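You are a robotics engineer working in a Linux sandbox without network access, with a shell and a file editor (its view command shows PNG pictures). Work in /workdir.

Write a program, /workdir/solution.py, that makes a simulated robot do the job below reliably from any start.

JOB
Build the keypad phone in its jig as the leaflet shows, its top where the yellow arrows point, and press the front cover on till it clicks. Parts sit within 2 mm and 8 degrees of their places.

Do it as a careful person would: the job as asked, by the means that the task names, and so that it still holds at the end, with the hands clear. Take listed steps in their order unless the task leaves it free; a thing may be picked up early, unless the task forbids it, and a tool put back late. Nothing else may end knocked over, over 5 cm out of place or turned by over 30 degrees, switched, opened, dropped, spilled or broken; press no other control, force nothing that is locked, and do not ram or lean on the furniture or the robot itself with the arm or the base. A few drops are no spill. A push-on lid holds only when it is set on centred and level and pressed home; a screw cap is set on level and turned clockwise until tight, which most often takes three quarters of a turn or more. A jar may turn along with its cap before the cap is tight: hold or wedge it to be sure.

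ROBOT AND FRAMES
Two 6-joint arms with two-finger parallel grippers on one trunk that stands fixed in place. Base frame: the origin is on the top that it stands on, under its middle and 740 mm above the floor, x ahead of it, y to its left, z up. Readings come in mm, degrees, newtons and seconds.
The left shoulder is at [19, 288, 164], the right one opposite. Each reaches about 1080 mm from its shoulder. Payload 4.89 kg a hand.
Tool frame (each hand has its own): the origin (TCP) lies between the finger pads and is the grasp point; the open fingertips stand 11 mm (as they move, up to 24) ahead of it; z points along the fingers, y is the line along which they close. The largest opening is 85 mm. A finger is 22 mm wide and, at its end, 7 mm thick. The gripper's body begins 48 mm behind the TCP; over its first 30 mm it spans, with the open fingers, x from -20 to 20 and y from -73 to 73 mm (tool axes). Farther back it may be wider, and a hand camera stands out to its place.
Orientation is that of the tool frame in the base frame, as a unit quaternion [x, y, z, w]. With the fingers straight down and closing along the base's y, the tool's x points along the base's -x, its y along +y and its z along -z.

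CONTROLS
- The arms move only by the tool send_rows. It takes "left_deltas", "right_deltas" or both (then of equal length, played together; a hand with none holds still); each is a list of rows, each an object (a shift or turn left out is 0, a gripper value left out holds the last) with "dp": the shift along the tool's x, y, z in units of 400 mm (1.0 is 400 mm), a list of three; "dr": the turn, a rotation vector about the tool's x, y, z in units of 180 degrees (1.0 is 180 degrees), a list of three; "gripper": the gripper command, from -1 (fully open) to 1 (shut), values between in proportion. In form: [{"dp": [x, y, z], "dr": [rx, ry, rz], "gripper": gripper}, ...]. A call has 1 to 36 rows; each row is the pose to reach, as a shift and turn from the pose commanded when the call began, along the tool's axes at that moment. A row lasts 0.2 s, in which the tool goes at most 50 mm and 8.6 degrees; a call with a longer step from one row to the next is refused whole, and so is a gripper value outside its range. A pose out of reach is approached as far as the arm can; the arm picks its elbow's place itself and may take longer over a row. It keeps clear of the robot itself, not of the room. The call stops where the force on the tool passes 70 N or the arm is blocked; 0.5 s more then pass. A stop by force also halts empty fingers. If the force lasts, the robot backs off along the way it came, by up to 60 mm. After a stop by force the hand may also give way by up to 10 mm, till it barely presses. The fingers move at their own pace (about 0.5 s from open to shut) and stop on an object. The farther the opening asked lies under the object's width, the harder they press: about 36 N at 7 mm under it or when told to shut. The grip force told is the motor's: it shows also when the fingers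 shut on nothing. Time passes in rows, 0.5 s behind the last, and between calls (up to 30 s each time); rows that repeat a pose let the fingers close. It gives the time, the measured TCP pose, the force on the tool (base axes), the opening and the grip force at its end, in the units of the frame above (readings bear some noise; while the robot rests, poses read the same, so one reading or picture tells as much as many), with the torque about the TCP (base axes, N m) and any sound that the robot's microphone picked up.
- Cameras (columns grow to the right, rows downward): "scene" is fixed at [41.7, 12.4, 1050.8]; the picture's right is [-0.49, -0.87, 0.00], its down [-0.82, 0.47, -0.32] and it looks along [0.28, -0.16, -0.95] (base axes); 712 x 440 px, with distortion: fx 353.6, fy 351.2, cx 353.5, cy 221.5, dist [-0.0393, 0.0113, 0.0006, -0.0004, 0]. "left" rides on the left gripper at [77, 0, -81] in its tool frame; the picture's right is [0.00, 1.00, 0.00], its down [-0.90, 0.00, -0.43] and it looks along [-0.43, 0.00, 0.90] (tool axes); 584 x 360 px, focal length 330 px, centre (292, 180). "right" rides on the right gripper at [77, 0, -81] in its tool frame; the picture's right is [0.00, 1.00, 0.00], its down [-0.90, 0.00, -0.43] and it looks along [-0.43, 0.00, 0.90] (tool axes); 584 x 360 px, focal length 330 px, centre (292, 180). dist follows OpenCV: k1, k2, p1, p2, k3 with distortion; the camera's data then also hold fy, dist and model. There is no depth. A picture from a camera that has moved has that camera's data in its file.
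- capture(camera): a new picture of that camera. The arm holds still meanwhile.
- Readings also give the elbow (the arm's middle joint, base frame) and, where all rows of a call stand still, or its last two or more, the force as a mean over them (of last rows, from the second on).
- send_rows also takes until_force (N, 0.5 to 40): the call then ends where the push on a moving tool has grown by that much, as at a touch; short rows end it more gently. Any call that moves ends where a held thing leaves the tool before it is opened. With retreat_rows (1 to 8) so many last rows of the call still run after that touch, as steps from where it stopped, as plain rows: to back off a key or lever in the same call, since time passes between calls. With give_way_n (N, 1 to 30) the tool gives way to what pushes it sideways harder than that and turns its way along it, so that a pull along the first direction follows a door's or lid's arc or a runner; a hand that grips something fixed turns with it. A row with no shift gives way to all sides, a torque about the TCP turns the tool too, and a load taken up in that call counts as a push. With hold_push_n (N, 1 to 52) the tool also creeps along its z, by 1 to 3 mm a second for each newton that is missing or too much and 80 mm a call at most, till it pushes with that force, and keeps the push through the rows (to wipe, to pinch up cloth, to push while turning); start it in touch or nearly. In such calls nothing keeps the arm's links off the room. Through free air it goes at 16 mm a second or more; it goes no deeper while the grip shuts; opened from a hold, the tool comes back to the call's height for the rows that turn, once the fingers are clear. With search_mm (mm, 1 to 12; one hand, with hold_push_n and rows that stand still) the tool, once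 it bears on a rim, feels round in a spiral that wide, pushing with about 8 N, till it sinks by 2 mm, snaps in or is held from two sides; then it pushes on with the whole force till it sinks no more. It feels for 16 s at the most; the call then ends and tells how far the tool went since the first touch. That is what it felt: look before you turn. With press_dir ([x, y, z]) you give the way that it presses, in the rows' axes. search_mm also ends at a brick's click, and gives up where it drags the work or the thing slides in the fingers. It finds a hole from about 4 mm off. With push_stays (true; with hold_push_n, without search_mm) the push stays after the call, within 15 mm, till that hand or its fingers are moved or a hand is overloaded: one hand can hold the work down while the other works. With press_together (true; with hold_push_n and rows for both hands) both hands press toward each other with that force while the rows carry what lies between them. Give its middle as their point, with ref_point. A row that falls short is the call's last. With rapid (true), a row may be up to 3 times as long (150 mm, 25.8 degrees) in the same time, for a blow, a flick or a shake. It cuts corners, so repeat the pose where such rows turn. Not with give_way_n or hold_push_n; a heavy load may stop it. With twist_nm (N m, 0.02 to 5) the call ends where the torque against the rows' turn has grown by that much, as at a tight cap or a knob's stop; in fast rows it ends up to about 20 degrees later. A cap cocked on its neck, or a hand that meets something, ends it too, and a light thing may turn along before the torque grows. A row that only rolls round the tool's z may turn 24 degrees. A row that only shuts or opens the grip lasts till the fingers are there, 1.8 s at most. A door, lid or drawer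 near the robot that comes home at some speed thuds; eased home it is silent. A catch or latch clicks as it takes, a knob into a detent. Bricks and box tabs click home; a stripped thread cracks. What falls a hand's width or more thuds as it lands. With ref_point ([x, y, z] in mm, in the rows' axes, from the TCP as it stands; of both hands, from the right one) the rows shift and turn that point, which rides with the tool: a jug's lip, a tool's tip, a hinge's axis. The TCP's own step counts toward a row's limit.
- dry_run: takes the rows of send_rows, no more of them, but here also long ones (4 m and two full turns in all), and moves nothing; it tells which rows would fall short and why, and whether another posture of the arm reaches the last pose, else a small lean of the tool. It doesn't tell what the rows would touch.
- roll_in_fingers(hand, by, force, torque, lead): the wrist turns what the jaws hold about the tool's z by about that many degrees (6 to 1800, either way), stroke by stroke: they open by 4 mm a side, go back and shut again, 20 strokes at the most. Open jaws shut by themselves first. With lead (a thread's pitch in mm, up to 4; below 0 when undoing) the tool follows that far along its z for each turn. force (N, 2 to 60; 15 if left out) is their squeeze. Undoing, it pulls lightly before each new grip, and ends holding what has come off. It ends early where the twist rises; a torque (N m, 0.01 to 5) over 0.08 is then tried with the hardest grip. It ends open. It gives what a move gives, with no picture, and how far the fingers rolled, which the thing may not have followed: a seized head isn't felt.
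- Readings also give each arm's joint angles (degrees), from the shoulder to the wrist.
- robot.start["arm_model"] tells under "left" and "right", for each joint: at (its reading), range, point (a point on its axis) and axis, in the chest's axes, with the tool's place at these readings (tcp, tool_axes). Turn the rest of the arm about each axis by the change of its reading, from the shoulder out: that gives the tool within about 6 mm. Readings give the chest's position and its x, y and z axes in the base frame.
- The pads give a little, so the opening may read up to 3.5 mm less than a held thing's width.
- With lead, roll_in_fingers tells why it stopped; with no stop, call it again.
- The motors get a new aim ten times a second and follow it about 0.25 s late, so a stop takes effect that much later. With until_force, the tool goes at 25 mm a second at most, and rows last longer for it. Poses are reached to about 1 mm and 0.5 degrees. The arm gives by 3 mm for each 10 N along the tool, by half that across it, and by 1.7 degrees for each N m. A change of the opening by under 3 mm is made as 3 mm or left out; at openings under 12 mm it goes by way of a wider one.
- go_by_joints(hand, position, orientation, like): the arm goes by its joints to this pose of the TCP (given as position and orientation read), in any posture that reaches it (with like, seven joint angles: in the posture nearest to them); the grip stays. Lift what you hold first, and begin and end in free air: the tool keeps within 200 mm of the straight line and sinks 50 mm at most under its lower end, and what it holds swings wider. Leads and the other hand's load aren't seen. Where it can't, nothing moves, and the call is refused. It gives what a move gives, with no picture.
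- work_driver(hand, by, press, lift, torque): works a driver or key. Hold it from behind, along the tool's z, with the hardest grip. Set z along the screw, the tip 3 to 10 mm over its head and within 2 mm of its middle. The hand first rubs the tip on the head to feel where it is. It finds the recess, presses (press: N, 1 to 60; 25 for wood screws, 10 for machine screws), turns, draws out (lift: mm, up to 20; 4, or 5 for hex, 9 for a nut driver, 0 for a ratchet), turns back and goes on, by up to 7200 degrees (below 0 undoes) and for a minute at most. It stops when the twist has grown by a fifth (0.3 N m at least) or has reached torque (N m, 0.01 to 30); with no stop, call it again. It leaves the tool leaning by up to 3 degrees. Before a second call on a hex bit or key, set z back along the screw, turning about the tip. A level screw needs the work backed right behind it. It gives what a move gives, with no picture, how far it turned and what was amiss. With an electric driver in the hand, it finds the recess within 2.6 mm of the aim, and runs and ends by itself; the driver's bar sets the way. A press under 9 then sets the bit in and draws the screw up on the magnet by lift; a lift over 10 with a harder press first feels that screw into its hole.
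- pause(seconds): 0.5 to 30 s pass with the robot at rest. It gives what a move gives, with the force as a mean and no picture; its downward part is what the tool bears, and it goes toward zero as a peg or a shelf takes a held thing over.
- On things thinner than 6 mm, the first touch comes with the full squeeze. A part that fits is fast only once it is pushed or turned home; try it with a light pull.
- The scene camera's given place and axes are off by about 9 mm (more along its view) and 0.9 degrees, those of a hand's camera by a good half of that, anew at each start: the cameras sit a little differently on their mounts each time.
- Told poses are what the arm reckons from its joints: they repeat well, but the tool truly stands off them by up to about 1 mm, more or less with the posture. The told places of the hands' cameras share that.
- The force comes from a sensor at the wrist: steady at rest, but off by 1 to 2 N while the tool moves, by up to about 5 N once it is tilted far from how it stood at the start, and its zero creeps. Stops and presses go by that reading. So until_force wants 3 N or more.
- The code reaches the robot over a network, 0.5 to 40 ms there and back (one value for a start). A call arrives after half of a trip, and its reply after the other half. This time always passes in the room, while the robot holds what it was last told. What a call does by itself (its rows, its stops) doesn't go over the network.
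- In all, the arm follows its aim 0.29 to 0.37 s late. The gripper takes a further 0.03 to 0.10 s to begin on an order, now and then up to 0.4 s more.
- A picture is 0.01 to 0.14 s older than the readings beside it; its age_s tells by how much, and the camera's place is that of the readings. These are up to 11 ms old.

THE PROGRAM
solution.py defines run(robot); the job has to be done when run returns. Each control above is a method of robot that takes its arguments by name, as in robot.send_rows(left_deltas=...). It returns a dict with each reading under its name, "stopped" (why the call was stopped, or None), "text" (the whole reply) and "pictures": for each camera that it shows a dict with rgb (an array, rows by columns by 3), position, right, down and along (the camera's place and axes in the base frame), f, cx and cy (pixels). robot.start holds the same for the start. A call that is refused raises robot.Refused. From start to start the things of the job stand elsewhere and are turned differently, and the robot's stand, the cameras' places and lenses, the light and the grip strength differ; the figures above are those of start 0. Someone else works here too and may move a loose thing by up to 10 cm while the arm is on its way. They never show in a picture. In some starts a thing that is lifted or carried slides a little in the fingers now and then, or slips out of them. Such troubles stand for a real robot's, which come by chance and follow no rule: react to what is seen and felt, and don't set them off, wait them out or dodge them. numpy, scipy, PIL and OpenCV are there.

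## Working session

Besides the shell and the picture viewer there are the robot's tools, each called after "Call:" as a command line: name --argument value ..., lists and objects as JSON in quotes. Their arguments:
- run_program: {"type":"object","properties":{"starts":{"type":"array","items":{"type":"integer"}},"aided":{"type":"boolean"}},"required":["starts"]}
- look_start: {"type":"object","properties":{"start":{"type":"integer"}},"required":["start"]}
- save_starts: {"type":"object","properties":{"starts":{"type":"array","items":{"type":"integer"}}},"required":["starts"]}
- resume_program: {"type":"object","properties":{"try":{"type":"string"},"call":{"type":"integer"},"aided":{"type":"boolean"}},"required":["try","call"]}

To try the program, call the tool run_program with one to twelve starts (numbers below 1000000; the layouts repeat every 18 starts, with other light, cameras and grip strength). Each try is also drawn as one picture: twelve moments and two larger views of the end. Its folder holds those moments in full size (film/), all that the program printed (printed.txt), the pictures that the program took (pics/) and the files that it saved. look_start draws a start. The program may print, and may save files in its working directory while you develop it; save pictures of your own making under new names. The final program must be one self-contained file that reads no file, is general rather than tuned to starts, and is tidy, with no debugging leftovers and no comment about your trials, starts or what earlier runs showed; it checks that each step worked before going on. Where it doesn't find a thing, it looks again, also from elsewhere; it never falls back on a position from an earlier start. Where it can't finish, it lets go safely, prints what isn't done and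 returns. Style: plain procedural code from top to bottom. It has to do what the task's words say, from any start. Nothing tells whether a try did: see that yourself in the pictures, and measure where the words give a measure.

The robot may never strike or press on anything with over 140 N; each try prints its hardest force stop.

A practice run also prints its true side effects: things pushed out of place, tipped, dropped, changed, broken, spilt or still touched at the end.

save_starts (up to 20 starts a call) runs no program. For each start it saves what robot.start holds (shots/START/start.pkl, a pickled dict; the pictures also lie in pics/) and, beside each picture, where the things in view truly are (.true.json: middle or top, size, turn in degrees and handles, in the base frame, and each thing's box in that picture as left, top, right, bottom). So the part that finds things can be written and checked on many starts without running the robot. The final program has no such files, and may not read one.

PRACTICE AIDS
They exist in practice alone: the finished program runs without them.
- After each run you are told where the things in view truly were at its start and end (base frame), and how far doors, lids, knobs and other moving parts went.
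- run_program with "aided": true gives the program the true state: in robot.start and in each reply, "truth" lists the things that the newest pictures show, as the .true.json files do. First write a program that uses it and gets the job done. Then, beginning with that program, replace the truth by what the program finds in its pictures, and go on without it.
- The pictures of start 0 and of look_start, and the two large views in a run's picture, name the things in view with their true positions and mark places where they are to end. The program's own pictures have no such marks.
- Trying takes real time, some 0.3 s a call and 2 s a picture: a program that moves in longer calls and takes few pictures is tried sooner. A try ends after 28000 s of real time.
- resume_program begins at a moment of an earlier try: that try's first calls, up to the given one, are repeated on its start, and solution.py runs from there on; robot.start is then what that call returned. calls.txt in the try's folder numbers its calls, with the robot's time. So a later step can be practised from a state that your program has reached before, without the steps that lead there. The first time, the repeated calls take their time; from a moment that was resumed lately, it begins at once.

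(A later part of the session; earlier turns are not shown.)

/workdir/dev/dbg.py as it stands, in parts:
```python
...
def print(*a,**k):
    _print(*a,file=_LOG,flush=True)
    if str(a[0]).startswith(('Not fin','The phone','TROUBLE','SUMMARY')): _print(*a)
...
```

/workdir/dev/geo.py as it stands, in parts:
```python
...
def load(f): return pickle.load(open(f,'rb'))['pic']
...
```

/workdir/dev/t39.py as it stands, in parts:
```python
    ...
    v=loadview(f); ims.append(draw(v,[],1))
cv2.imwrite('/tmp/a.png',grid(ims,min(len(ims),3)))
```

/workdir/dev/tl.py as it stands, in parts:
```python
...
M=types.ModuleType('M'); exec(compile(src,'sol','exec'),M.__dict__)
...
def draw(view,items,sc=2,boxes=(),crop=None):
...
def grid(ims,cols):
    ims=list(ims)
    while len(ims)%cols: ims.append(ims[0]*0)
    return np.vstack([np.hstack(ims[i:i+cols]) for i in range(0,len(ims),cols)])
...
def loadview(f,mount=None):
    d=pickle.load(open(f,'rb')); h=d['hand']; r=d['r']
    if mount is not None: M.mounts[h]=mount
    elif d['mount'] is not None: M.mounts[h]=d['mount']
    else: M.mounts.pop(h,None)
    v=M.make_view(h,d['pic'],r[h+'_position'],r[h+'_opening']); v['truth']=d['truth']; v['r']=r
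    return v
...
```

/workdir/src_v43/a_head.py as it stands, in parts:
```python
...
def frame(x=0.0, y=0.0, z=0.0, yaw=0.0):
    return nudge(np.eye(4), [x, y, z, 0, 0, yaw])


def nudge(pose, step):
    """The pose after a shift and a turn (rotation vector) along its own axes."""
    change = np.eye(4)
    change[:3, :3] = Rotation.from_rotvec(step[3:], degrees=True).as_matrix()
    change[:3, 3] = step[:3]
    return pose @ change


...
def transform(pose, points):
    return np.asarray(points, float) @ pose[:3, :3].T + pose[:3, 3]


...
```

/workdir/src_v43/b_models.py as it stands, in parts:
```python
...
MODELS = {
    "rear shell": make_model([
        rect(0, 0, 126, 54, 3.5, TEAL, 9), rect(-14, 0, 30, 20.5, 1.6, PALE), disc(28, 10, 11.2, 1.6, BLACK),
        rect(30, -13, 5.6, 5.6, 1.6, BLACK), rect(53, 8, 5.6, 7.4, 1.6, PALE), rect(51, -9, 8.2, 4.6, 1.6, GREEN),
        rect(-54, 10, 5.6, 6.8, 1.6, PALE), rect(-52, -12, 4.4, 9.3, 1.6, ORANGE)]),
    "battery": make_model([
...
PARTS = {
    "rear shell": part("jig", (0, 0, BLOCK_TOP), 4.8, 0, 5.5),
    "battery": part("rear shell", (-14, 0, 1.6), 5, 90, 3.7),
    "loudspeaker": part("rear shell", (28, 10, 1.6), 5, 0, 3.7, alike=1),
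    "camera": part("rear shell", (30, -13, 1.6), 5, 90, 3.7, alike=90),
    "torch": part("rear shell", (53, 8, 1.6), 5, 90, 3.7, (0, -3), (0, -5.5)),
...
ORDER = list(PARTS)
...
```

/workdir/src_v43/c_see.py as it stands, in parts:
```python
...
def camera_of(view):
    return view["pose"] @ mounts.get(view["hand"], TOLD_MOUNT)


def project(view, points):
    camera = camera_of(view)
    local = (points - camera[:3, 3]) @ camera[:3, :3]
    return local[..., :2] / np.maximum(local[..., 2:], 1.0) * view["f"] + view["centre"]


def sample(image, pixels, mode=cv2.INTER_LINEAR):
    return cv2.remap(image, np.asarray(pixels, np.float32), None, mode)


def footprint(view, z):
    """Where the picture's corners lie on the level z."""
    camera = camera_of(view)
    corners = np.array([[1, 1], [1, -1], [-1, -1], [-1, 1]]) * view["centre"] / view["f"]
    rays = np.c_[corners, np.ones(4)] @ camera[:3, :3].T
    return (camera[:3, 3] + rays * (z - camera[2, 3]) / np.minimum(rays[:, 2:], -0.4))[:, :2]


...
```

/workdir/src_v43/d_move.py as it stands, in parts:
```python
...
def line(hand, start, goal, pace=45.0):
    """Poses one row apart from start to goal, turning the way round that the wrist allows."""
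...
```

```bash
cd /workdir && python3 dev/st.py 'runs/039*' | cut -c1-600; python3 dev/st.py 'runs/040*' | cut -c1-600; for r in runs/02[2-5]_* runs/039_* runs/040_*; do [ -f $r/log.txt ] && grep -H -B1 -A1 'left the tool' $r/log.txt | grep -v '^--' | sed 's/runs.//; s/.log.txt//; s/the held thing left the tool.*}//' ; done | grep -v 'best_fit' | cut -c1-190 | head -100
```

```text
039_start54 OK | front cover: G c1.35 c1.25 c1.25 DROP c-0.15
039_start55 OK | front cover: G c1.55 c1.55 c1.45 DROP c0.25
039_start56 OK | main board: G h4.01 h4.11 h4.11 h3.91 h3.81 G h3.91 h4.11 h4.11 h4.01 h3.71 G h3.61 h3.91 h3.81 h3.81 h0.41 G h3.91 h4.21 h3.91 h3.91 h-0.09 | display: G DROP G | front cover: G c1.15 c1.25 DROP c1.25 DROP c0.15
039_start57 FAIL Not finished: the jig's block was not felt. Still to be fitted: ['r | 
039_start58 OK | charging socket: G aside G | call key strip: G aside G h-0.41 | front cover: G c1.35 c1.45 c1.25 DROP c-0.05
039_start59 OK | charging socket: unseen G | front cover: G c1.25 c1.55 DROP c1.45 DROP c0.05
039_start60 OK | rear shell: G aside G | camera: G aside G | charging socket: unseen G | earpiece: G DROP unseen around G | front cover: G c1.15 c1.15 DROP c1.15 DROP c-0.25
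039_start61 OK | rear shell: G DROP G | charging socket: unseen G DROP | main board: G DROP G DROP NOPICK G NOPICK DRAG G NOPICK G NOPICK DRAG G NOPICK G aside G | call key strip: G30) aside G | front cover: G c1.15 c1.25 c1.05 DROP c0.05
039_start62 OK | loudspeaker: G h1.37 h1.47 h-0.03 | camera: G DROP | charging socket: G DROP h2.27 h0.17 | front cover: G c1.35 c1.45 c0.25
039_start63 OK | battery: G-15) aside G | loudspeaker: G45) NOPICK G45) aside G | torch: G aside G | motor: G aside G | main board: G DROP G | call key strip: G aside G | front cover: G c1.45 c1.45 c1.65 DROP c-0.05
040_start56 OK | front cover: G c1.45 c1.45 c1.35 DROP c0.35
040_start57 OK | battery: G aside G | loudspeaker: G DROP unseen around G NOPICK G aside G h1.17 h1.57 h-0.03 | front cover: G DROP unseen around G DROP unseen around G c1.25 c1.45 DROP c0.05
040_start64 OK | rear shell: G DROP unseen around G | charging socket: G h1.67 h-0.23 | front cover: G c1.35 c1.35 c1.25 DROP c0.25
040_start65 FAIL Not finished: the headphone socket could not be seated. Still to be | headphone socket: G DROP G NOPICK G NOPICK DRAG G DROP NOPICK G NOPICK DRAG G NOPICK G NOPICK DRAG G NOPICK G NOPICK DRAG G NOPICK G NOPICK DRAG G NOPICK G NOPICK DRAG G NOPICK G NOPICK DRAG G NOPICK G NOPICK DRAG G NOPICK G NOPICK DRAG G NOPICK G NOPICK DRAG G NOPICK G NOPICK DRAG G NOPICK G NOPICK DRAG G NOPICK G NOPICK DRAG G NOPICK G NOPICK DRAG G NOPICK
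040_start66 OK | earpiece: G h1.27 h0.57 h-0.53 | call key strip: G h-0.11 | front cover: G c1.25 c1.65 c1.55 DROP c0.45
040_start67 OK | front cover: G c1.25 c1.25 DROP c1.35 DROP c0.05
040_start68 OK | call key strip: G15) aside G | front cover: G c1.45 c1.25 c1.45 DROP c0.05
040_start69 OK | keypad: G DROP unseen unseen around unseen survey G aside G | front cover: G c1.45 c1.55 c1.65 DROP c0.15
040_start70 FAIL Not finished: the earpiece was not found. Still to be fitted: ['ear | charging socket: G aside G | earpiece: G DROP unseen unseen unseen unseen around unseen unseen unseen survey unseen unseen unseen unseen unseen unseen survey unseen unseen unseen unseen unseen unseen unseen unseen unseen around unseen unseen unseen unseen unseen unseen around unseen unseen unseen around
040_start71 OK | display: G DROP unseen around G aside G | call key strip: G aside G DROP unseen around G | front cover: G c1.35 c1.45 DROP c0.45
022_start0-      ! call 779 {'heard': 'snap'} ([ 322.3 -100.9   56.5]) [[-1.2, 2.7, 29.8]]
022_start0:      ! call 780 {'stopped': 'stopped in row 4 (left hand):  ([321.2 -99.5  59. ]) [[-0.2, 0.6, 0.1]]
022_start0-[780 v153] press_cover  
022_start1-[737 v147] feel_top earpiece -0.22 F [-1.2, 1.7, 1.3] TRUE [302.0, -333.0, 15.0] -10 t0 z[13.0, 17.0] 
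022_start1:      ! call 738 {'stopped': 'stopped in row 1 (left hand):  ([ 301.3 -333.9   47.9]) [[-1.0, 1.9, -0.2]]
022_start1-      refine: hand-frame shift [-0.23  0.5 ] yaw 1.2 q 0.87
022_start1-      ! call 927 {'heard': 'snap'} ([322.7 -50.8  58.4]) [[-6.3, 7.6, 30.2]]
022_start1:      ! call 928 {'stopped': 'stopped in row 4 (left hand):  ([322.2 -50.3  61.9]) [[-0.8, 1.3, -0.2]]
022_start1-[928 v179] press_cover  
022_start11-[342 v76] feel_top headphone socket -0.32 F [-0.6, 0.8, 0.4] TRUE [373.0, -9.0, 26.0] 0 t0 z[23.0, 29.0] 
022_start11:      ! call 343 {'stopped': 'stopped in row 1 (right hand):  ([373.   -2.4  58.6]) [[0.2, 0.8, -0.4]]
022_start11-[343 v76] press_home headphone socket True 
022_start11-[537 v114] feel_top earpiece -0.14 F [0.2, 0.1, 0.4] TRUE [352.0, -327.0, 15.0] 2 t0 z[13.0, 17.0] 
022_start11:      ! call 538 {'stopped': 'stopped in row 1 (left hand):  ([ 351.7 -326.2   45.8]) [[0.5, -0.1, -0.5]]
022_start11-      refine: hand-frame shift [-0.04 -0.4 ] yaw 1.0 q 0.81
022_start11-[571 v119] feel_top earpiece -1.12 F [0.3, 0.2, 0.7] TRUE [375.0, 0.0, 32.0] -1 t0 z[30.0, 34.0] 
022_start11:      ! call 572 {'stopped': 'stopped in row 1 (left hand):  ([376.    0.3  63.2]) [[-0.1, 0.3, -0.5]]
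022_start11-[572 v119] press_home earpiece False 
022_start11-      ! call 767 {'heard': 'snap'} ([321.4   0.2  57.7]) [[-3.9, 4.8, 29.6]]
022_start11:      ! call 768 {'stopped': 'stopped in row 4 (left hand):  ([321.1   0.7  60.2]) [[0.5, 0.5, -0.6]]
022_start11-[768 v150] press_cover  
022_start17-[558 v114] feel_top earpiece -0.44 F [-0.1, -0.3, 0.4] TRUE [215.0, -293.0, 15.0] -13 t0 z[13.0, 17.0] 
022_start17:      ! call 559 {'stopped': 'stopped in row 1 (left hand):  ([ 215.  -293.9   46.6]) [[-0.1, -0.6, -0.8]]
022_start17-      refine: hand-frame shift [ 0.31 -0.22] yaw -0.4 q 0.58
022_start17-      ! call 805 {'heard': 'snap'} ([321.9  -0.3  57.9]) [[-4.2, 3.2, 28.5]]
022_start17:      ! call 806 {'stopped': 'stopped in row 4 (left hand):  ([321.8   0.1  61.4]) [[0.3, 0.1, -0.4]]
022_start17-[806 v157] press_cover  
022_start3-[656 v129] feel_top earpiece -0.07 F [-0.1, -0.4, 1.3] TRUE [252.0, -274.0, 15.0] -7 t0 z[13.0, 17.0] 
022_start3:      ! call 657 {'stopped': 'stopped in row 1 (left hand):  ([ 251.9 -273.5   46.2]) [[0.1, -0.4, -0.3]]
022_start3-      refine: hand-frame shift [-0.04 -0.39] yaw 0.2 q 0.70
022_start3-[683 v132] feel_top earpiece 0.78 F [0.1, -0.1, 0.9] TRUE [376.0, 1.0, 33.0] 0 t6 z[30.0, 35.0] 
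022_start3:      ! call 685 {'stopped': 'stopped in row 1 (left hand):  ([374.8   0.9  61.4]) [[0.1, -0.1, -0.2]]
022_start3-[688 v132] feel_top earpiece -0.72 F [-0.4, 0.0, 0.7] TRUE [376.0, 0.0, 32.0] 0 t0 z[30.0, 34.0] 
022_start3-[734 v140] feel_top earpiece -1.02 F [0.1, -0.3, 0.5] TRUE [375.0, 0.0, 32.0] 0 t0 z[30.0, 34.0] 
022_start3:      ! call 735 {'stopped': 'stopped in row 1 (left hand):  ([375.2  -0.7  63.9]) [[0.1, 0.6, -0.7]]
022_start3-[735 v140] press_home earpiece False 
022_start3-[745 v142] feel_top earpiece -0.92 F [-0.2, -0.3, 0.6] TRUE [375.0, -1.0, 32.0] 0 t0 z[30.0, 34.0] 
022_start3:      ! call 746 {'stopped': 'stopped in row 1 (left hand):  ([375.2   0.6  63.6]) [[-0.1, -0.3, -0.4]]
022_start3-[746 v142] press_home earpiece False 
022_start3-      ! call 942 {'heard': 'snap'} ([322.   -0.1  55.5]) [[-3.2, 2.4, 25.4]]
022_start3:      ! call 943 {'stopped': 'stopped in row 4 (left hand):  ([321.3   1.1  60.8]) [[0.0, 0.0, -0.6]]
022_start3-[943 v177] press_cover  
022_start6-[552 v113] feel_top earpiece 0.05 F [-0.4, 0.2, 1.0] TRUE [352.0, -389.0, 15.0] 17 t0 z[13.0, 17.0] 
022_start6:      ! call 553 {'stopped': 'stopped in row 1 (left hand):  ([ 352.5 -389.9   46.2]) [[-0.2, 0.2, 0.2]]
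022_start6-      refine: hand-frame shift [0.04 0.14] yaw -2.2 q 0.84
022_start6-      ! call 720 {'heard': 'snap'} ([ 322.5 -100.1   57.1]) [[-3.2, 4.1, 29.8]]
022_start6:      ! call 721 {'stopped': 'stopped in row 3 (left hand):  ([321.9 -99.3  60.3]) [[-0.1, 0.2, 0.2]]
022_start6-[721 v141] press_cover  
023_start4-[348 v68] lower err [-0.03 -0.45  0.14] yaw 0.02 F [0.0, -0.3, 1.3] 
023_start4:      ! call 351 {'stopped': 'stopped in row 3 (right hand):  ([289.4 -62.8  61.3]) [[-0.2, -0.1, 0.0]]
023_start4-[351 v67] pick None opening 4.1 f 0.0  TRUE [289.0, -63.0, 26.0] -17 t0 z[24.0, 29.0]
025_start2-[311 v66] lower err [ 0.05 -0.64  0.15] yaw -0.39 F [0.1, -0.3, 0.4] 
025_start2:      ! call 312 {'stopped': 'stopped in row 1 (right hand):  ([349.   70.1  38.4]) [[0.2, -0.2, 0.7]]
025_start2-[314 v65] pick None opening 8.1 f 0.1  TRUE [372.0, 71.0, 8.0] -24 t180 z[5.0, 10.0]
025_start23-      ! call 735 {'heard': 'snap'} ([272.3 -50.5  57.7]) [[-3.7, 1.5, 20.2]]
025_start23:      ! call 737 {'stopped': 'stopped in row 2 (left hand):  ([271.8 -49.2  66.8]) [[-0.4, -0.2, -0.3]]
025_start23-[737 v142] feel_top front cover 9.05 F [-0.4, -0.2, -0.3] TRUE [272.0, -50.0, 31.0] -1 t0 z[26.0, 36.0] 
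025_start23:      ! call 740 {'stopped': 'stopped in row 3 (left hand):  ([271.8 -49.   64.5]) [[-0.1, 0.0, -0.1]]
025_start23-[740 v142] feel_top front cover 6.75 F [-0.1, 0.0, -0.1] TRUE [272.0, -50.0, 31.0] -1 t0 z[26.0, 36.0] 
025_start23:      ! call 743 {'stopped': 'stopped in row 3 (left hand):  ([272.2 -48.8  61.1]) [[0.0, 0.4, -0.4]]
025_start23-[743 v142] feel_top front cover 3.35 F [0.0, 0.4, -0.4] TRUE [272.0, -50.0, 31.0] -1 t0 z[26.0, 36.0] 
025_start23:      ! call 746 {'stopped': 'stopped in row 3 (left hand):  ([272.2 -48.1  57.7]) [[-0.3, 0.2, 1.0]]
025_start23-[746 v142] feel_top front cover -0.05 F [-0.3, 0.2, 1.0] TRUE [272.0, -50.0, 31.0] -1 t0 z[26.0, 36.0] 
025_start27-[439 v70] has_slid True (-1.50, 0.92) opening 10.1 at <251.37 -11.16 38.67 | -1.3 t0.2> TRUE [252.0, -12.0, 40.0] -1 t0 z[37.0, 42.0] 
025_start27:      ! call 441 {'stopped': 'stopped in row 7 (right hand):  ([137.9  84.8  64.2]) [[0.7, 0.3, 0.6]]
025_start27-[447 v70] examine camera guess <138.01 84.41 13.00 | 0.5 t0.0> -> None  TRUE [218.0, 69.0, 3.0] 157 t180 z[0.0, 5.0]
025_start28-[176 v41] pick <-0.01 -0.00 -23.08 | -90.0 t0.4> opening 50.0 f 24.5  TRUE [264.0, 290.0, 16.0] -5 t0 z[13.0, 18.0]
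025_start28:      ! call 179 {'stopped': 'stopped in row 14 (right hand):  ([306.6   1.2  59.4]) [[-0.5, 0.5, 0.2]]
025_start28-      ! call 744 {'heard': 'snap'} ([322.2  -0.1  57.5]) [[-1.8, 1.5, 19.9]]
025_start28:      ! call 746 {'stopped': 'stopped in row 2 (left hand):  ([321.6   0.6  66.9]) [[-0.5, -0.5, -0.2]]
025_start28-[746 v145] feel_top front cover 9.05 F [-0.5, -0.5, -0.2] TRUE [322.0, 0.0, 31.0] 0 t0 z[26.0, 36.0] 
025_start28:      ! call 749 {'stopped': 'stopped in row 3 (left hand):  ([320.8   0.3  65.2]) [[-0.5, -0.4, -0.1]]
025_start28-[749 v145] feel_top front cover 7.35 F [-0.5, -0.4, -0.1] TRUE [322.0, 0.0, 31.0] 0 t0 z[26.0, 36.0] 
025_start30-      ! call 829 {'heard': 'snap'} ([ 322.4 -100.1   58.5]) [[-0.5, 0.6, 19.8]]
025_start30:      ! call 831 {'stopped': 'stopped in row 2 (left hand):  ([320.5 -98.4  67.6]) [[-0.2, -0.1, 0.8]]
025_start30-[831 v158] feel_top front cover 8.75 F [-0.2, -0.1, 0.8] TRUE [322.0, -100.0, 31.0] 0 t0 z[26.0, 36.0] 
025_start30:      ! call 834 {'stopped': 'stopped in row 3 (left hand):  ([319.6 -98.6  65.5]) [[0.0, -0.2, 0.6]]
025_start30-[834 v158] feel_top front cover 6.65 F [0.0, -0.2, 0.6] TRUE [322.0, -101.0, 31.0] 0 t0 z[26.0, 36.0] 
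025_start30:      ! call 837 {'stopped': 'stopped in row 3 (left hand):  ([320.3 -98.9  62.5]) [[-0.2, -0.1, -0.1]]
025_start30-[837 v158] feel_top front cover 3.65 F [-0.2, -0.1, -0.1] TRUE [322.0, -101.0, 31.0] 0 t0 z[26.0, 36.0] 
025_start32-      ! call 759 {'heard': 'snap'} ([ 322.9 -100.9   57.7]) [[-4.1, 1.6, 19.9]]
025_start32:      ! call 761 {'stopped': 'stopped in row 2 (left hand):  ([322.6 -98.4  67. ]) [[-0.2, 0.3, 0.5]]
025_start32-[761 v144] feel_top front cover 8.75 F [-0.2, 0.3, 0.5] TRUE [322.0, -100.0, 31.0] 0 t0 z[26.0, 36.0] 
025_start32:      ! call 764 {'stopped': 'stopped in row 3 (left hand):  ([322.5 -99.6  64.8]) [[0.3, 0.4, -0.2]]
025_start32-[764 v144] feel_top front cover 6.55 F [0.3, 0.4, -0.2] TRUE [322.0, -100.0, 31.0] 0 t0 z[26.0, 36.0] 
025_start32:      ! call 767 {'stopped': 'stopped in row 3 (left hand):  ([322.6 -98.5  60.9]) [[0.0, -0.1, 0.1]]
025_start32-[767 v144] feel_top front cover 2.65 F [0.0, -0.1, 0.1] TRUE [322.0, -100.0, 31.0] 0 t0 z[26.0, 36.0] 
025_start33-      ! call 745 {'heard': 'snap'} ([323.1 -50.1  58.5]) [[-2.0, 0.2, 13.6]]
025_start33:      ! call 746 {'stopped': 'stopped in row 9 (left hand):  ([322.7 -49.8  59.9]) [[0.0, 1.0, -0.6]]
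025_start33-[749 v144] feel_top front cover 0.35 F [-0.9, 0.2, -0.3] TRUE [322.0, -51.0, 31.0] 0 t0 z[26.0, 36.0] 
025_start34-[267 v60] has_slid True (-1.50, 0.96) opening 9.9 at <349.55 -110.95 37.87 | -1.0 t0.4> TRUE [350.0, -111.0, 39.0] -1 t0 z[36.0, 42.0] 
025_start34:      ! call 269 {'stopped': 'stopped in row 10 (right hand):  ([264.   58.4  62.3]) [[1.4, 0.0, 0.1]]
025_start34-[290 v62] pick <-0.51 -0.00 -25.93 | -90.0 t0.2> opening 9.9 f 19.6  TRUE [273.0, 43.0, 16.0] -1 t0 z[13.0, 18.0]
025_start34:      ! call 293 {'stopped': 'stopped in row 6 (right hand):  ([335.1 -81.4  62.6]) [[1.0, -0.5, 1.1]]
025_start34-[642 v129] pick <-0.31 0.00 -22.90 | 0.0 t0.2> opening 38.0 f 17.8  TRUE [198.0, -315.0, 15.0] -8 t1 z[13.0, 17.0]
025_start34:      ! call 645 {'stopped': 'stopped in row 3 (left hand):  ([ 234.9 -260.7   67.1]) [[-0.8, -0.2, -1.2]]
025_start34-[813 v156] pick <-1.93 -0.00 -26.12 | -180.0 t0.1> opening 34.8 f 17.8  TRUE [189.0, -378.0, 16.0] -8 t0 z[13.0, 19.0]
025_start34:      ! call 816 {'stopped': 'stopped in row 9 (left hand):  ([ 271.8 -191.2   69.9]) [[-0.7, -0.4, -1.6]]
025_start34-[823 v158] examine call key strip guess <273.72 -191.49 13.00 | -3.9 t0.0> -> None  TRUE [267.0, -246.0, 19.0] 25 t0 z[16.0, 22.0]
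025_start34-      ! call 988 {'heard': 'snap'} ([ 321.7 -100.4   58.2]) [[-0.9, 0.6, 13.4]]
```

```bash
cd /workdir && for s in 54 55 63 65; do echo == $s; grep -A3 'DROPPED' runs/044_start$s/log.txt | grep -E 'DROPPED|examine' | cut -c1-170; done
```

```text
== 54
      DROPPED lean 5  TRUE [281.0, -26.0, 7.0] -9 t12 z[0.0, 14.0]
[186 v44] examine battery guess <297.11 -63.44 13.00 | 0.6 t0.0> -> None  TRUE [281.0, -26.0, 7.0] -9 t12 z[0.0, 14.0]
[201 v49] examine battery guess <283.53 -27.28 0.18 | -3.0 t0.0> -> <280.60 -25.15 6.23 | -6.2 t0.0>  TRUE [281.0, -26.0, 7.0] -9 t12 z[0.0, 14.0]
      DROPPED lean 0  TRUE [350.0, -88.0, 27.0] 10 t8 z[23.0, 31.0]
[301 v67] examine loudspeaker guess <348.21 -81.64 24.00 | 0.2 t0.0> -> <349.74 -87.54 25.33 | -0.1 t0.0>  TRUE [350.0, -88.0, 27.0] 10 t8 z[23.0, 31.0]
      DROPPED lean 17  TRUE [345.0, -106.0, 28.0] -3 t12 z[24.0, 32.0]
[370 v81] examine camera guess <349.44 -101.26 24.00 | 0.4 t0.0> -> <344.46 -105.63 25.20 | 6.0 t0.0>  TRUE [345.0, -106.0, 28.0] -3 t12 z[24.0, 32.0]
      DROPPED lean 26 
[457 v100] examine torch guess <372.89 -68.18 13.00 | 0.9 t0.0> -> None  TRUE [315.0, -10.0, 3.0] 25 t180 z[0.0, 5.0]
[472 v105] examine torch on its back guess <314.70 -9.93 3.00 | 24.4 t0.0> -> <314.77 -9.88 0.86 | 24.9 t0.0>  TRUE [315.0, -10.0, 3.0] 25 t180 z[0.0, 5.0]
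      DROPPED lean 34  TRUE [373.0, -110.0, 27.0] 0 t17 z[24.0, 31.0]
[600 v123] examine headphone socket guess <371.22 -92.21 24.00 | 0.4 t0.0> -> <373.16 -110.01 25.48 | -5.5 t0.0>  TRUE [373.0, -110.0, 27.0] 0 t17 z[24.0, 31.0]
      DROPPED lean 39  TRUE [278.0, -85.0, 27.0] -4 t17 z[24.0, 31.0]
[684 v143] examine charging socket guess <273.49 -66.19 13.00 | 0.6 t0.0> -> <278.08 -84.91 25.28 | -4.8 t0.0>  TRUE [278.0, -85.0, 27.0] -4 t17 z[24.0, 31.0]
== 55
      DROPPED lean 2  TRUE [287.0, 4.0, 11.0] 0 t0 z[8.0, 13.0]
[187 v45] examine battery guess <287.78 -18.66 13.00 | 3.8 t0.0> -> <286.58 3.20 8.02 | -0.2 t0.0>  TRUE [287.0, 4.0, 11.0] 0 t0 z[8.0, 13.0]
      DROPPED lean 33  TRUE [299.0, 32.0, 3.0] -52 t0 z[0.0, 5.0]
[259 v58] examine loudspeaker guess <332.96 -8.15 13.00 | 3.3 t0.0> -> None  TRUE [299.0, 32.0, 3.0] -52 t0 z[0.0, 5.0]
[275 v63] examine loudspeaker guess <297.96 31.85 3.00 | 30.2 t0.0> -> <298.57 31.91 0.34 | 30.5 t0.0>  TRUE [299.0, 32.0, 3.0] -52 t0 z[0.0, 5.0]
      DROPPED lean 37  TRUE [341.0, -56.0, 27.0] 28 t13 z[24.0, 31.0]
[418 v83] examine camera guess <343.48 -46.95 23.40 | 1.7 t0.0> -> <340.49 -55.74 24.61 | 31.4 t0.0>  TRUE [341.0, -56.0, 27.0] 28 t13 z[24.0, 31.0]
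      DROPPED lean 32  TRUE [364.0, -35.0, 30.0] -89 t90 z[24.0, 37.0]
[1460 v175] examine torch guess <369.02 -23.03 23.40 | 3.2 t0.0> -> None  TRUE [364.0, -35.0, 30.0] -89 t90 z[24.0, 37.0]
[1475 v180] examine torch guess <300.73 -50.55 3.00 | -2.1 t0.0> -> None  TRUE [364.0, -35.0, 30.0] -89 t90 z[24.0, 37.0]
== 63
      DROPPED lean 9  TRUE [183.0, 64.0, 9.0] -8 t17 z[0.0, 17.0]
[246 v47] examine battery guess <183.87 25.75 23.70 | 0.3 t0.0> -> None  TRUE [183.0, 64.0, 9.0] -8 t17 z[0.0, 17.0]
[261 v53] examine battery guess <183.01 61.26 7.15 | 1.5 t0.0> -> <183.15 63.61 6.08 | -7.9 t16.8>  TRUE [183.0, 64.0, 9.0] -8 t17 z[0.0, 17.0]
      DROPPED lean 0  TRUE [219.0, 77.0, 9.0] -8 t92 z[-1.0, 19.0]
[514 v74] examine loudspeaker guess <219.41 31.74 13.00 | 0.7 t0.0> -> None  TRUE [219.0, 77.0, 9.0] -8 t92 z[-1.0, 19.0]
[546 v79] examine loudspeaker guess <119.71 318.21 13.00 | 3.3 t0.0> -> None 
== 65
      DROPPED lean 7  TRUE [302.0, 74.0, 7.0] 0 t14 z[0.0, 13.0]
[222 v49] examine battery guess <300.83 27.42 23.20 | 0.1 t0.0> -> None  TRUE [302.0, 74.0, 7.0] 0 t14 z[0.0, 13.0]
[237 v54] examine battery guess <308.24 74.94 -5.08 | 9.2 t0.0> -> <302.42 73.28 3.56 | -0.3 t13.7>  TRUE [302.0, 74.0, 7.0] 0 t14 z[0.0, 13.0]
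      DROPPED lean 2  TRUE [344.0, 44.0, 11.0] 173 t180 z[8.0, 13.0]
[331 v71] examine loudspeaker guess <344.95 38.05 13.00 | -0.1 t0.0> -> None  TRUE [344.0, 44.0, 11.0] 173 t180 z[8.0, 13.0]
[347 v76] examine loudspeaker on its back guess <345.69 42.72 3.00 | 3.5 t0.0> -> None  TRUE [344.0, 44.0, 11.0] 173 t180 z[8.0, 13.0]
      DROPPED lean 7  TRUE [354.0, -5.0, 28.0] 11 t18 z[24.0, 33.0]
[1047 v207] examine camera guess <351.77 -9.18 23.20 | -0.2 t0.0> -> <354.06 -5.83 24.98 | 9.7 t17.1>  TRUE [354.0, -5.0, 28.0] 11 t18 z[24.0, 33.0]
      DROPPED lean 32  TRUE [355.0, 128.0, 5.0] 175 t90 z[0.0, 9.0]
[1325 v249] examine torch guess <354.62 37.57 13.00 | 9.3 t0.0> -> None  TRUE [355.0, 128.0, 5.0] 175 t90 z[0.0, 9.0]
[1340 v254] examine torch guess <307.95 -1.13 3.00 | 120.4 t0.0> -> None  TRUE [355.0, 128.0, 5.0] 175 t90 z[0.0, 9.0]
      DROPPED lean 14  TRUE [372.0, -9.0, 27.0] -178 t171 z[24.0, 31.0]
[2988 v700] examine headphone socket guess <373.07 8.81 23.20 | -0.2 t0.0> -> None  TRUE [372.0, -9.0, 27.0] -178 t171 z[24.0, 31.0]
[3004 v705] examine headphone socket guess <326.50 -8.65 25.00 | 178.3 t0.0> -> None  TRUE [372.0, -9.0, 27.0] -178 t171 z[24.0, 31.0]
```

```bash
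cd /workdir/dev && cat > t40.py <<'E'
# t40.py size cols RUN:vNNN:truthname ... crops
from tl import *
ims=[]
for a in sys.argv[3:]:
    run,n,name=a.split(':'); f=glob.glob(f'/workdir/runs/{run}/v{int(n):03d}_*.pkl')[0]
    v=loadview(f); t=[t for t in v['truth'] if name in t['name']]
    c=np.array(t[0]['centre']) if t else M.footprint(v,20).mean(0).tolist()+[20]
    im=draw(v,[],sc=3,crop=(np.array(c),int(sys.argv[1]))); cv2.putText(im,a[4:],(2,12),0,0.45,(0,255,255),1); ims.append(im)
cv2.imwrite('/tmp/a.png',grid(ims,int(sys.argv[2])))
E
python3 t40.py 330 4 044_start54:143:charging 044_start54:144:charging 044_start55:83:camera 044_start55:84:camera 044_start55:175:torch 044_start55:176:torch 044_start63:74:speaker 044_start63:77:speaker 044_start65:71:speaker 044_start65:76:speaker 044_start65:252:torch 044_start65:700:headphone 044_start70:46:battery 044_start70:47:battery 044_start60:44:battery 044_start60:46:battery
```

```text
(no output)
```

View /tmp/a.png

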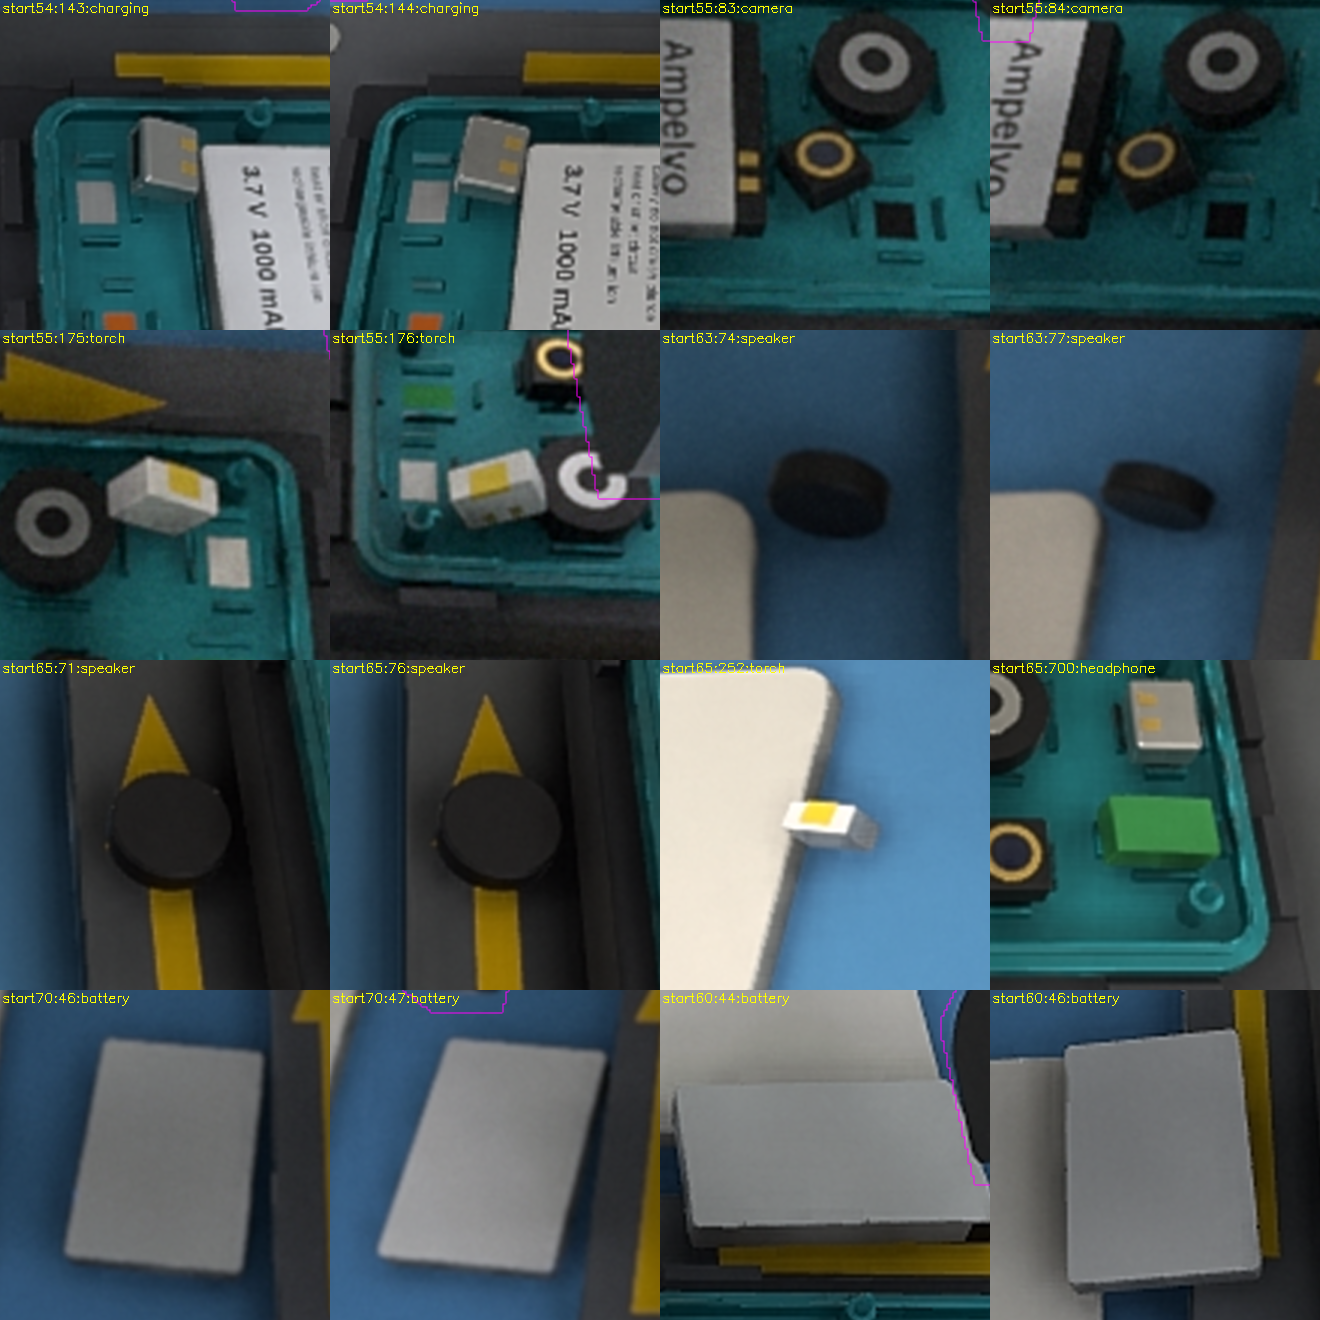

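```bash
cd /workdir && awk '/----------- camera/,/----------- torch/' runs/044_start55/log.txt | grep -E 'examine|reach_for|straddle|grasp|drag|lower|feel_top' | sed 's/guess <[^>]*>//; s/yaw .* F/F/' | cut -c1-130 | sed -n '7,50p'; echo; awk '/----------- charging/,0' runs/044_start54/log.txt | grep -E 'examine|reach_for|straddle|grasp|drag|lower|feel_top' | sed 's/guess <[^>]*>//; s/yaw .* F/F/' | cut -c1-130 | sed -n '7,24p'
```

```text
[418 v83] examine camera  -> <340.49 -55.74 24.61 | 31.4 t0.0>  TRUE [341.0, -56.0, 27.0] 28 t13 z[24.0, 31.0]
[420 v85] reach_for (90, 0) 
[423 v85] feel_top camera 0.65 F [0.0, -0.6, 1.2] TRUE [341.0, -56.0, 27.0] 28 t13 z[23.0, 31.0] 
[428 v86] lower err [0.47 0.03 1.74] F [0.0, -0.3, 1.4] 
[432 v86] lower err [0.23 0.13 1.64] F [0.3, -0.5, 0.4] 
[432 v86] straddle 7 over 1.6 
[436 v86] grasp False 7.9 
[442 v86] examine camera  -> <340.81 -55.72 23.39 | 29.8 t0.0>  TRUE [341.0, -55.0, 26.0] 29 t0 z[24.0, 29.0]
[444 v88] reach_for (360, 0) 
[447 v88] feel_top camera -0.12 F [0.0, 0.4, 1.1] TRUE [341.0, -55.0, 26.0] 29 t0 z[23.0, 29.0] 
[456 v89] lower err [0.5  0.12 4.34] F [0.4, -0.3, 0.8] 
[462 v89] lower err [0.06 0.15 4.44] F [0.6, -0.1, 0.8] 
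[470 v89] lower err [ 0.03 -0.2   4.64] F [0.1, -0.3, 0.6] 
[472 v89] straddle None over 4.6 
[478 v89] examine camera  -> <341.64 -57.05 23.39 | 32.0 t0.0>  TRUE [342.0, -57.0, 26.0] 30 t0 z[24.0, 29.0]
[480 v91] reach_for (90, 45) 
[483 v91] feel_top camera 0.07 F [-0.3, 1.2, 0.5] TRUE [342.0, -57.0, 26.0] 30 t0 z[23.0, 29.0] 
[491 v92] lower err [0.04 0.27 4.72] F [-0.9, 1.5, 0.8] 
[497 v92] lower err [0.14 0.22 4.52] F [-0.8, 0.9, 0.6] 
[504 v92] lower err [0.35 0.62 4.72] F [-0.3, 1.1, 0.4] 
[506 v92] straddle None over 4.6 
[512 v92] examine camera  -> <341.72 -56.94 23.85 | 32.0 t0.0>  TRUE [342.0, -57.0, 26.0] 30 t0 z[24.0, 29.0]
[514 v94] reach_for (90, 45) 
[517 v94] feel_top camera -0.59 F [-0.4, 1.2, 0.6] TRUE [342.0, -56.0, 26.0] 30 t0 z[23.0, 29.0] 
[524 v95] lower err [-0.1  -0.02  5.02] F [-0.3, 1.3, 0.7] 
[530 v95] lower err [-0.04  0.17  4.72] F [-0.3, 1.0, 0.5] 
[536 v95] lower err [-0.17  0.2   4.82] F [-0.6, 1.0, 0.9] 
[538 v95] straddle None over 4.8 
[546 v95] drag turn 0 F [0.7, 0.1, 0.6] <329.80 -56.60 52.50 | 118.0 t0.1> TRUE [341.0, -56.0, 26.0] 29 t0 z[23.0, 29.0] 
[552 v95] examine camera  -> <340.25 -56.40 23.38 | 30.8 t0.0>  TRUE [341.0, -56.0, 26.0] 29 t0 z[24.0, 29.0]
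[554 v97] reach_for (90, 0) 
[557 v97] feel_top camera -0.32 F [0.2, -0.5, 0.6] TRUE [341.0, -56.0, 26.0] 29 t0 z[23.0, 29.0] 
[569 v98] lower err [0.28 0.56 4.04] F [-0.1, -0.1, 0.8] 
[575 v98] lower err [0.15 0.58 3.94] F [0.3, -0.1, 1.1] 
[584 v98] lower err [0.41 0.54 4.04] F [0.5, -0.5, 0.9] 
[586 v98] straddle None over 4.1 
[592 v98] examine camera  -> <340.76 -56.41 23.73 | 30.2 t0.0>  TRUE [341.0, -56.0, 26.0] 29 t0 z[24.0, 29.0]
[594 v100] reach_for (360, 0) 
[597 v100] feel_top camera -0.36 F [0.4, 0.1, 0.5] TRUE [341.0, -56.0, 26.0] 29 t0 z[23.0, 29.0] 
[604 v101] lower err [0.31 0.26 4.44] F [0.0, -0.2, 1.1] 
[614 v101] lower err [0.09 0.38 4.64] F [-0.3, -0.4, 0.6] 
[624 v101] lower err [-0.27 -0.17  4.54] F [0.4, 0.3, 1.0] 
[626 v101] straddle None over 4.5 
[632 v101] examine camera  -> <341.74 -56.38 23.82 | 30.7 t0.0>  TRUE [342.0, -56.0, 26.0] 33 t0 z[24.0, 29.0]

[684 v143] examine charging socket  -> <278.08 -84.91 25.28 | -4.8 t0.0>  TRUE [278.0, -85.0, 27.0] -4 t17 z[24.0, 31.0]
[686 v145] reach_for (90, 0) 
[689 v145] feel_top charging socket 0.69 F [0.2, -0.7, 2.0] TRUE [278.0, -85.0, 27.0] -4 t13 z[24.0, 31.0] 
[695 v146] lower err [-0.04  0.36  5.75] F [0.2, 0.4, 1.0] 
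[701 v146] lower err [-0.1   0.01  4.65] F [-1.6, -0.2, -0.5] 
[710 v146] lower err [0.02 0.22 1.75] F [0.2, 0.2, 1.2] 
[710 v146] straddle None over 1.8 
[716 v146] examine charging socket  -> <277.34 -82.51 24.67 | 0.3 t0.0>  TRUE [277.0, -84.0, 28.0] -5 t15 z[24.0, 32.0]
[718 v148] reach_for (180, 0) 
[721 v148] feel_top charging socket 1.30 F [-0.5, -0.1, 0.8] TRUE [277.0, -84.0, 27.0] -5 t15 z[23.0, 31.0] 
[730 v149] lower err [0.13 0.34 2.34] F [0.7, -0.7, 0.6] 
[738 v149] lower err [-0.19  0.24  0.74] F [1.2, -0.3, 1.4] 
[740 v149] straddle 7 over 0.7 
[744 v149] grasp False 8.6 
[751 v149] examine charging socket  -> None  TRUE [277.0, -83.0, 29.0] -152 t90 z[24.0, 35.0]
[767 v154] examine charging socket  -> None  TRUE [277.0, -83.0, 29.0] -152 t90 z[24.0, 35.0]
[777 v156] examine charging socket  -> None  TRUE [277.0, -83.0, 29.0] -152 t90 z[24.0, 35.0]
[783 v159] examine charging socket  -> None  TRUE [277.0, -83.0, 29.0] -152 t90 z[24.0, 35.0]
```

```bash
cd /workdir/dev && cat > t41.py <<'E'
from tl import *
run='/workdir/runs/044_start55'
m,j,p,w,n,first,sol=pickle.load(open(run+'/state_battery.pkl','rb'))
fs=sorted(glob.glob(run+'/v*examine-rear_shell.pkl'))[-2:]+sorted(glob.glob(run+'/v*look_at_support-battery.pkl'))[:1]
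ims=[]
for f in fs:
    v=loadview(f); T=j[v['hand']]@p['rear shell']
    xs,ys=np.arange(-72,72,0.125),np.arange(34,-34,-0.125)
    P=np.dstack([*np.meshgrid(xs,ys),np.full((len(ys),len(xs)),7.3)])
    im=np.clip(M.sample(v['rgb'],M.project(v,M.transform(T,P)),cv2.INTER_CUBIC)*1.6,0,255).astype(np.uint8)[:,:,::-1].copy()
    for x in range(-70,71,10): cv2.putText(im,str(x),(int((x+72)*8)-8,12),0,0.4,(0,255,255),1); cv2.line(im,(int((x+72)*8),14),(int((x+72)*8),24),(0,255,255))
    for y in range(-30,31,10): cv2.putText(im,str(y),(2,int((34-y)*8)+4),0,0.4,(0,255,255),1)
    ims.append(im); print(f,M.transform(np.linalg.inv(T),M.camera_of(v)[:3,3]))
cv2.imwrite('/tmp/a.png',np.vstack(ims[:2]))
E
python3 t41.py
```

```text
/workdir/runs/044_start55/v037_examine-rear_shell.pkl [-72.64  33.23 129.44]
/workdir/runs/044_start55/v038_examine-rear_shell.pkl [-73.48 -37.27 127.85]
/workdir/runs/044_start55/v039_look_at_support-battery.pkl [-11.59 -73.63 137.55]
```

View /tmp/a.png

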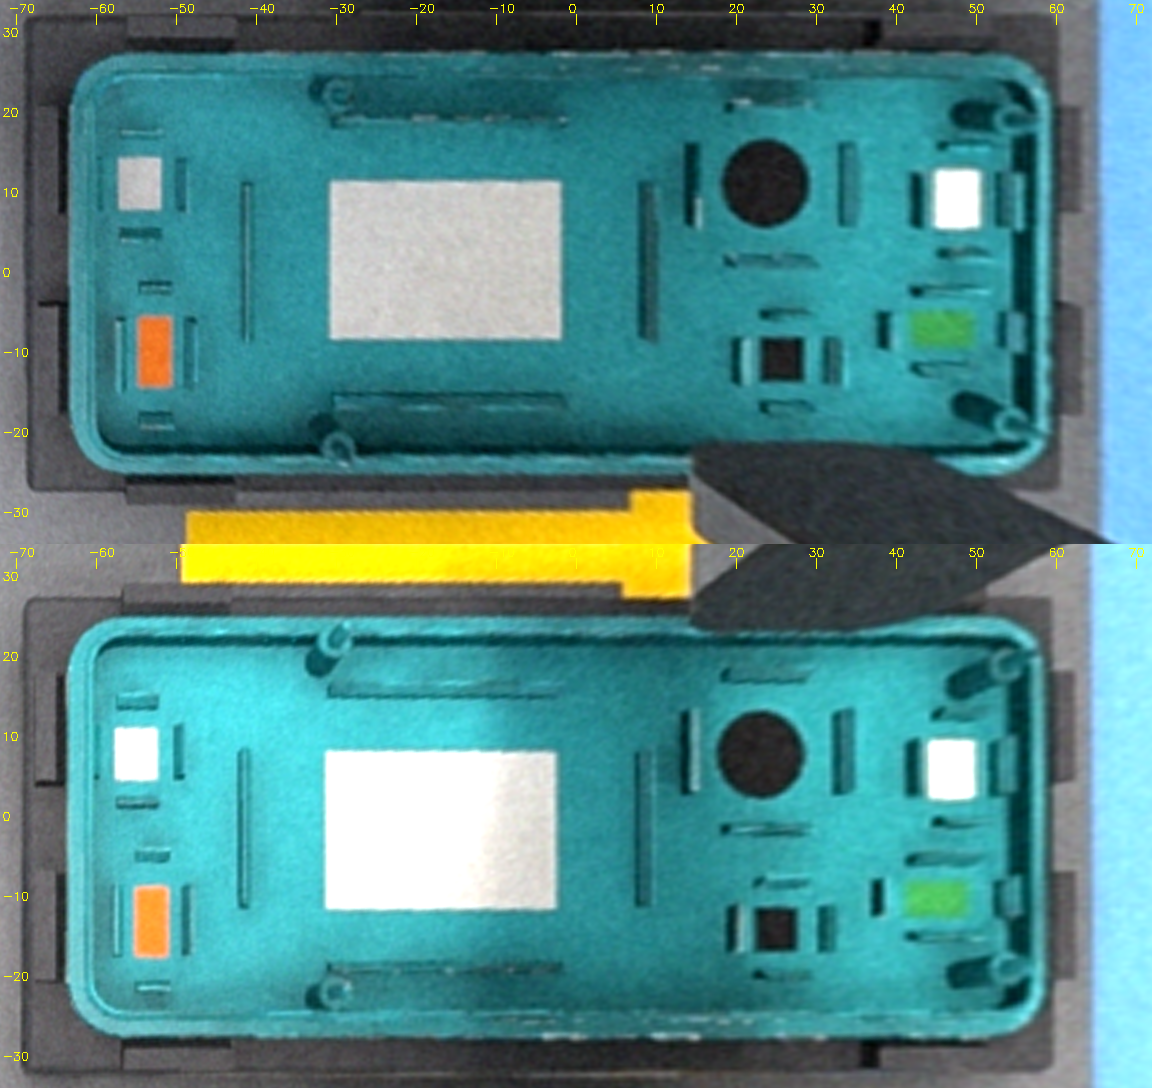

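```bash
cd /workdir/dev && cat > t42.py <<'E'
from tl import *
from itertools import product
rng=np.random.default_rng(0)
S=10; H0=np.zeros((80*S,150*S),np.float32)
def px(p): return np.round((np.asarray(p)+[75,40])*S).astype(np.int32)
def box(H,c,size,z,yaw=0):
    o=M.transform(M.frame(*c,0,yaw),np.c_[np.array([[1,1],[-1,1],[-1,-1],[1,-1]])*np.array(size)/2,np.zeros(4)])[:,:2]; cv2.fillPoly(H,[px(o)],z)
box(H0,(0,0),(126,54),4.8); box(H0,(0,0),(122,50),1.6)
for x,y in ((-30.5,22),(53,19)):
    for s in (1,-1): cv2.circle(H0,tuple(px((x,s*y)).tolist()),2*S,9.5,-1)
names=M.ORDER[1:8]
def hz(H,P):
    i=px(P[:,:2]); return H[i[:,1].clip(0,H.shape[0]-1),i[:,0].clip(0,H.shape[1]-1)]
for k,name in enumerate(names):
    H=H0.copy()
    for o in names[:k]:
        c=M.PARTS[o]['seat'][:2,3]
        if o=='loudspeaker': cv2.circle(H,tuple(px(c).tolist()),9*S,6.6,-1)
        else: box(H,c,M.MODELS[o]['size'],6.6)
    if k==0: continue
    size=M.MODELS[name]['size']; res=[]
    foot=M.MODELS[name]['face']*[1.15,1.15,0]
    while len(res)<150:
        c=M.PARTS[name]['seat'][:2,3]+rng.normal(0,14,2); T=M.frame(*c,1.6,rng.uniform(0,360) if rng.random()<.5 else rng.normal(0,15))
        if abs(c[0])>61 or abs(c[1])>25 or hz(H,M.transform(T,foot)).max()>2: continue
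        D={}
        for turn,off,lean,along in product((0,90),(0,20,-20),(0,45,-45),(0,1,-1)):
            w=size[1 if turn==0 else 0]; L=size[0 if turn==0 else 1]
            if name=='loudspeaker': off*=1.5; weff=w
            else: weff=w*np.cos(np.radians(off))+abs(np.sin(np.radians(off)))*(min(L,4) if lean else L)
            a=along*(min(2.5,L/2-1.5) if lean else 7)
            G=T@M.frame(0,0,5,turn+off)@M.frame(a); G=M.nudge(G,[0,0,0,0,lean,0])@M.frame(-11*np.sign(lean))
            pts=np.array([(x,s*(weff/2+y),z) for x in np.arange(-11,11.1,1) for y in (0,2,4,6,8.5) for s in (1,-1) for z in ((0,1,2,3,5,7) if abs(x)==11 else (0,))])
            P=M.transform(G,pts); D[turn,off,lean,along]=(P[:,2]-hz(H,P)).min()
        f=lambda c:max(v for k,v in D.items() if c(*k))
        res.append([f(lambda t,o,l,a:o==0 and l==0),f(lambda t,o,l,a:o==0 and l>=0),f(lambda t,o,l,a:o==0),f(lambda *k:1)])
    res=np.array(res); print(name,'blocked share (upright, +lean45, +-45, +offyaw):',(res<1.2).mean(0))
E
python3 t42.py
```

```text
loudspeaker blocked share (upright, +lean45, +-45, +offyaw): [0.03 0.   0.   0.  ]
camera blocked share (upright, +lean45, +-45, +offyaw): [0.35 0.05 0.05 0.  ]
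torch blocked share (upright, +lean45, +-45, +offyaw): [0.5  0.02 0.02 0.  ]
headphone socket blocked share (upright, +lean45, +-45, +offyaw): [0.83 0.12 0.12 0.01]
charging socket blocked share (upright, +lean45, +-45, +offyaw): [0.13 0.   0.   0.  ]
motor blocked share (upright, +lean45, +-45, +offyaw): [0.52 0.05 0.05 0.  ]
```

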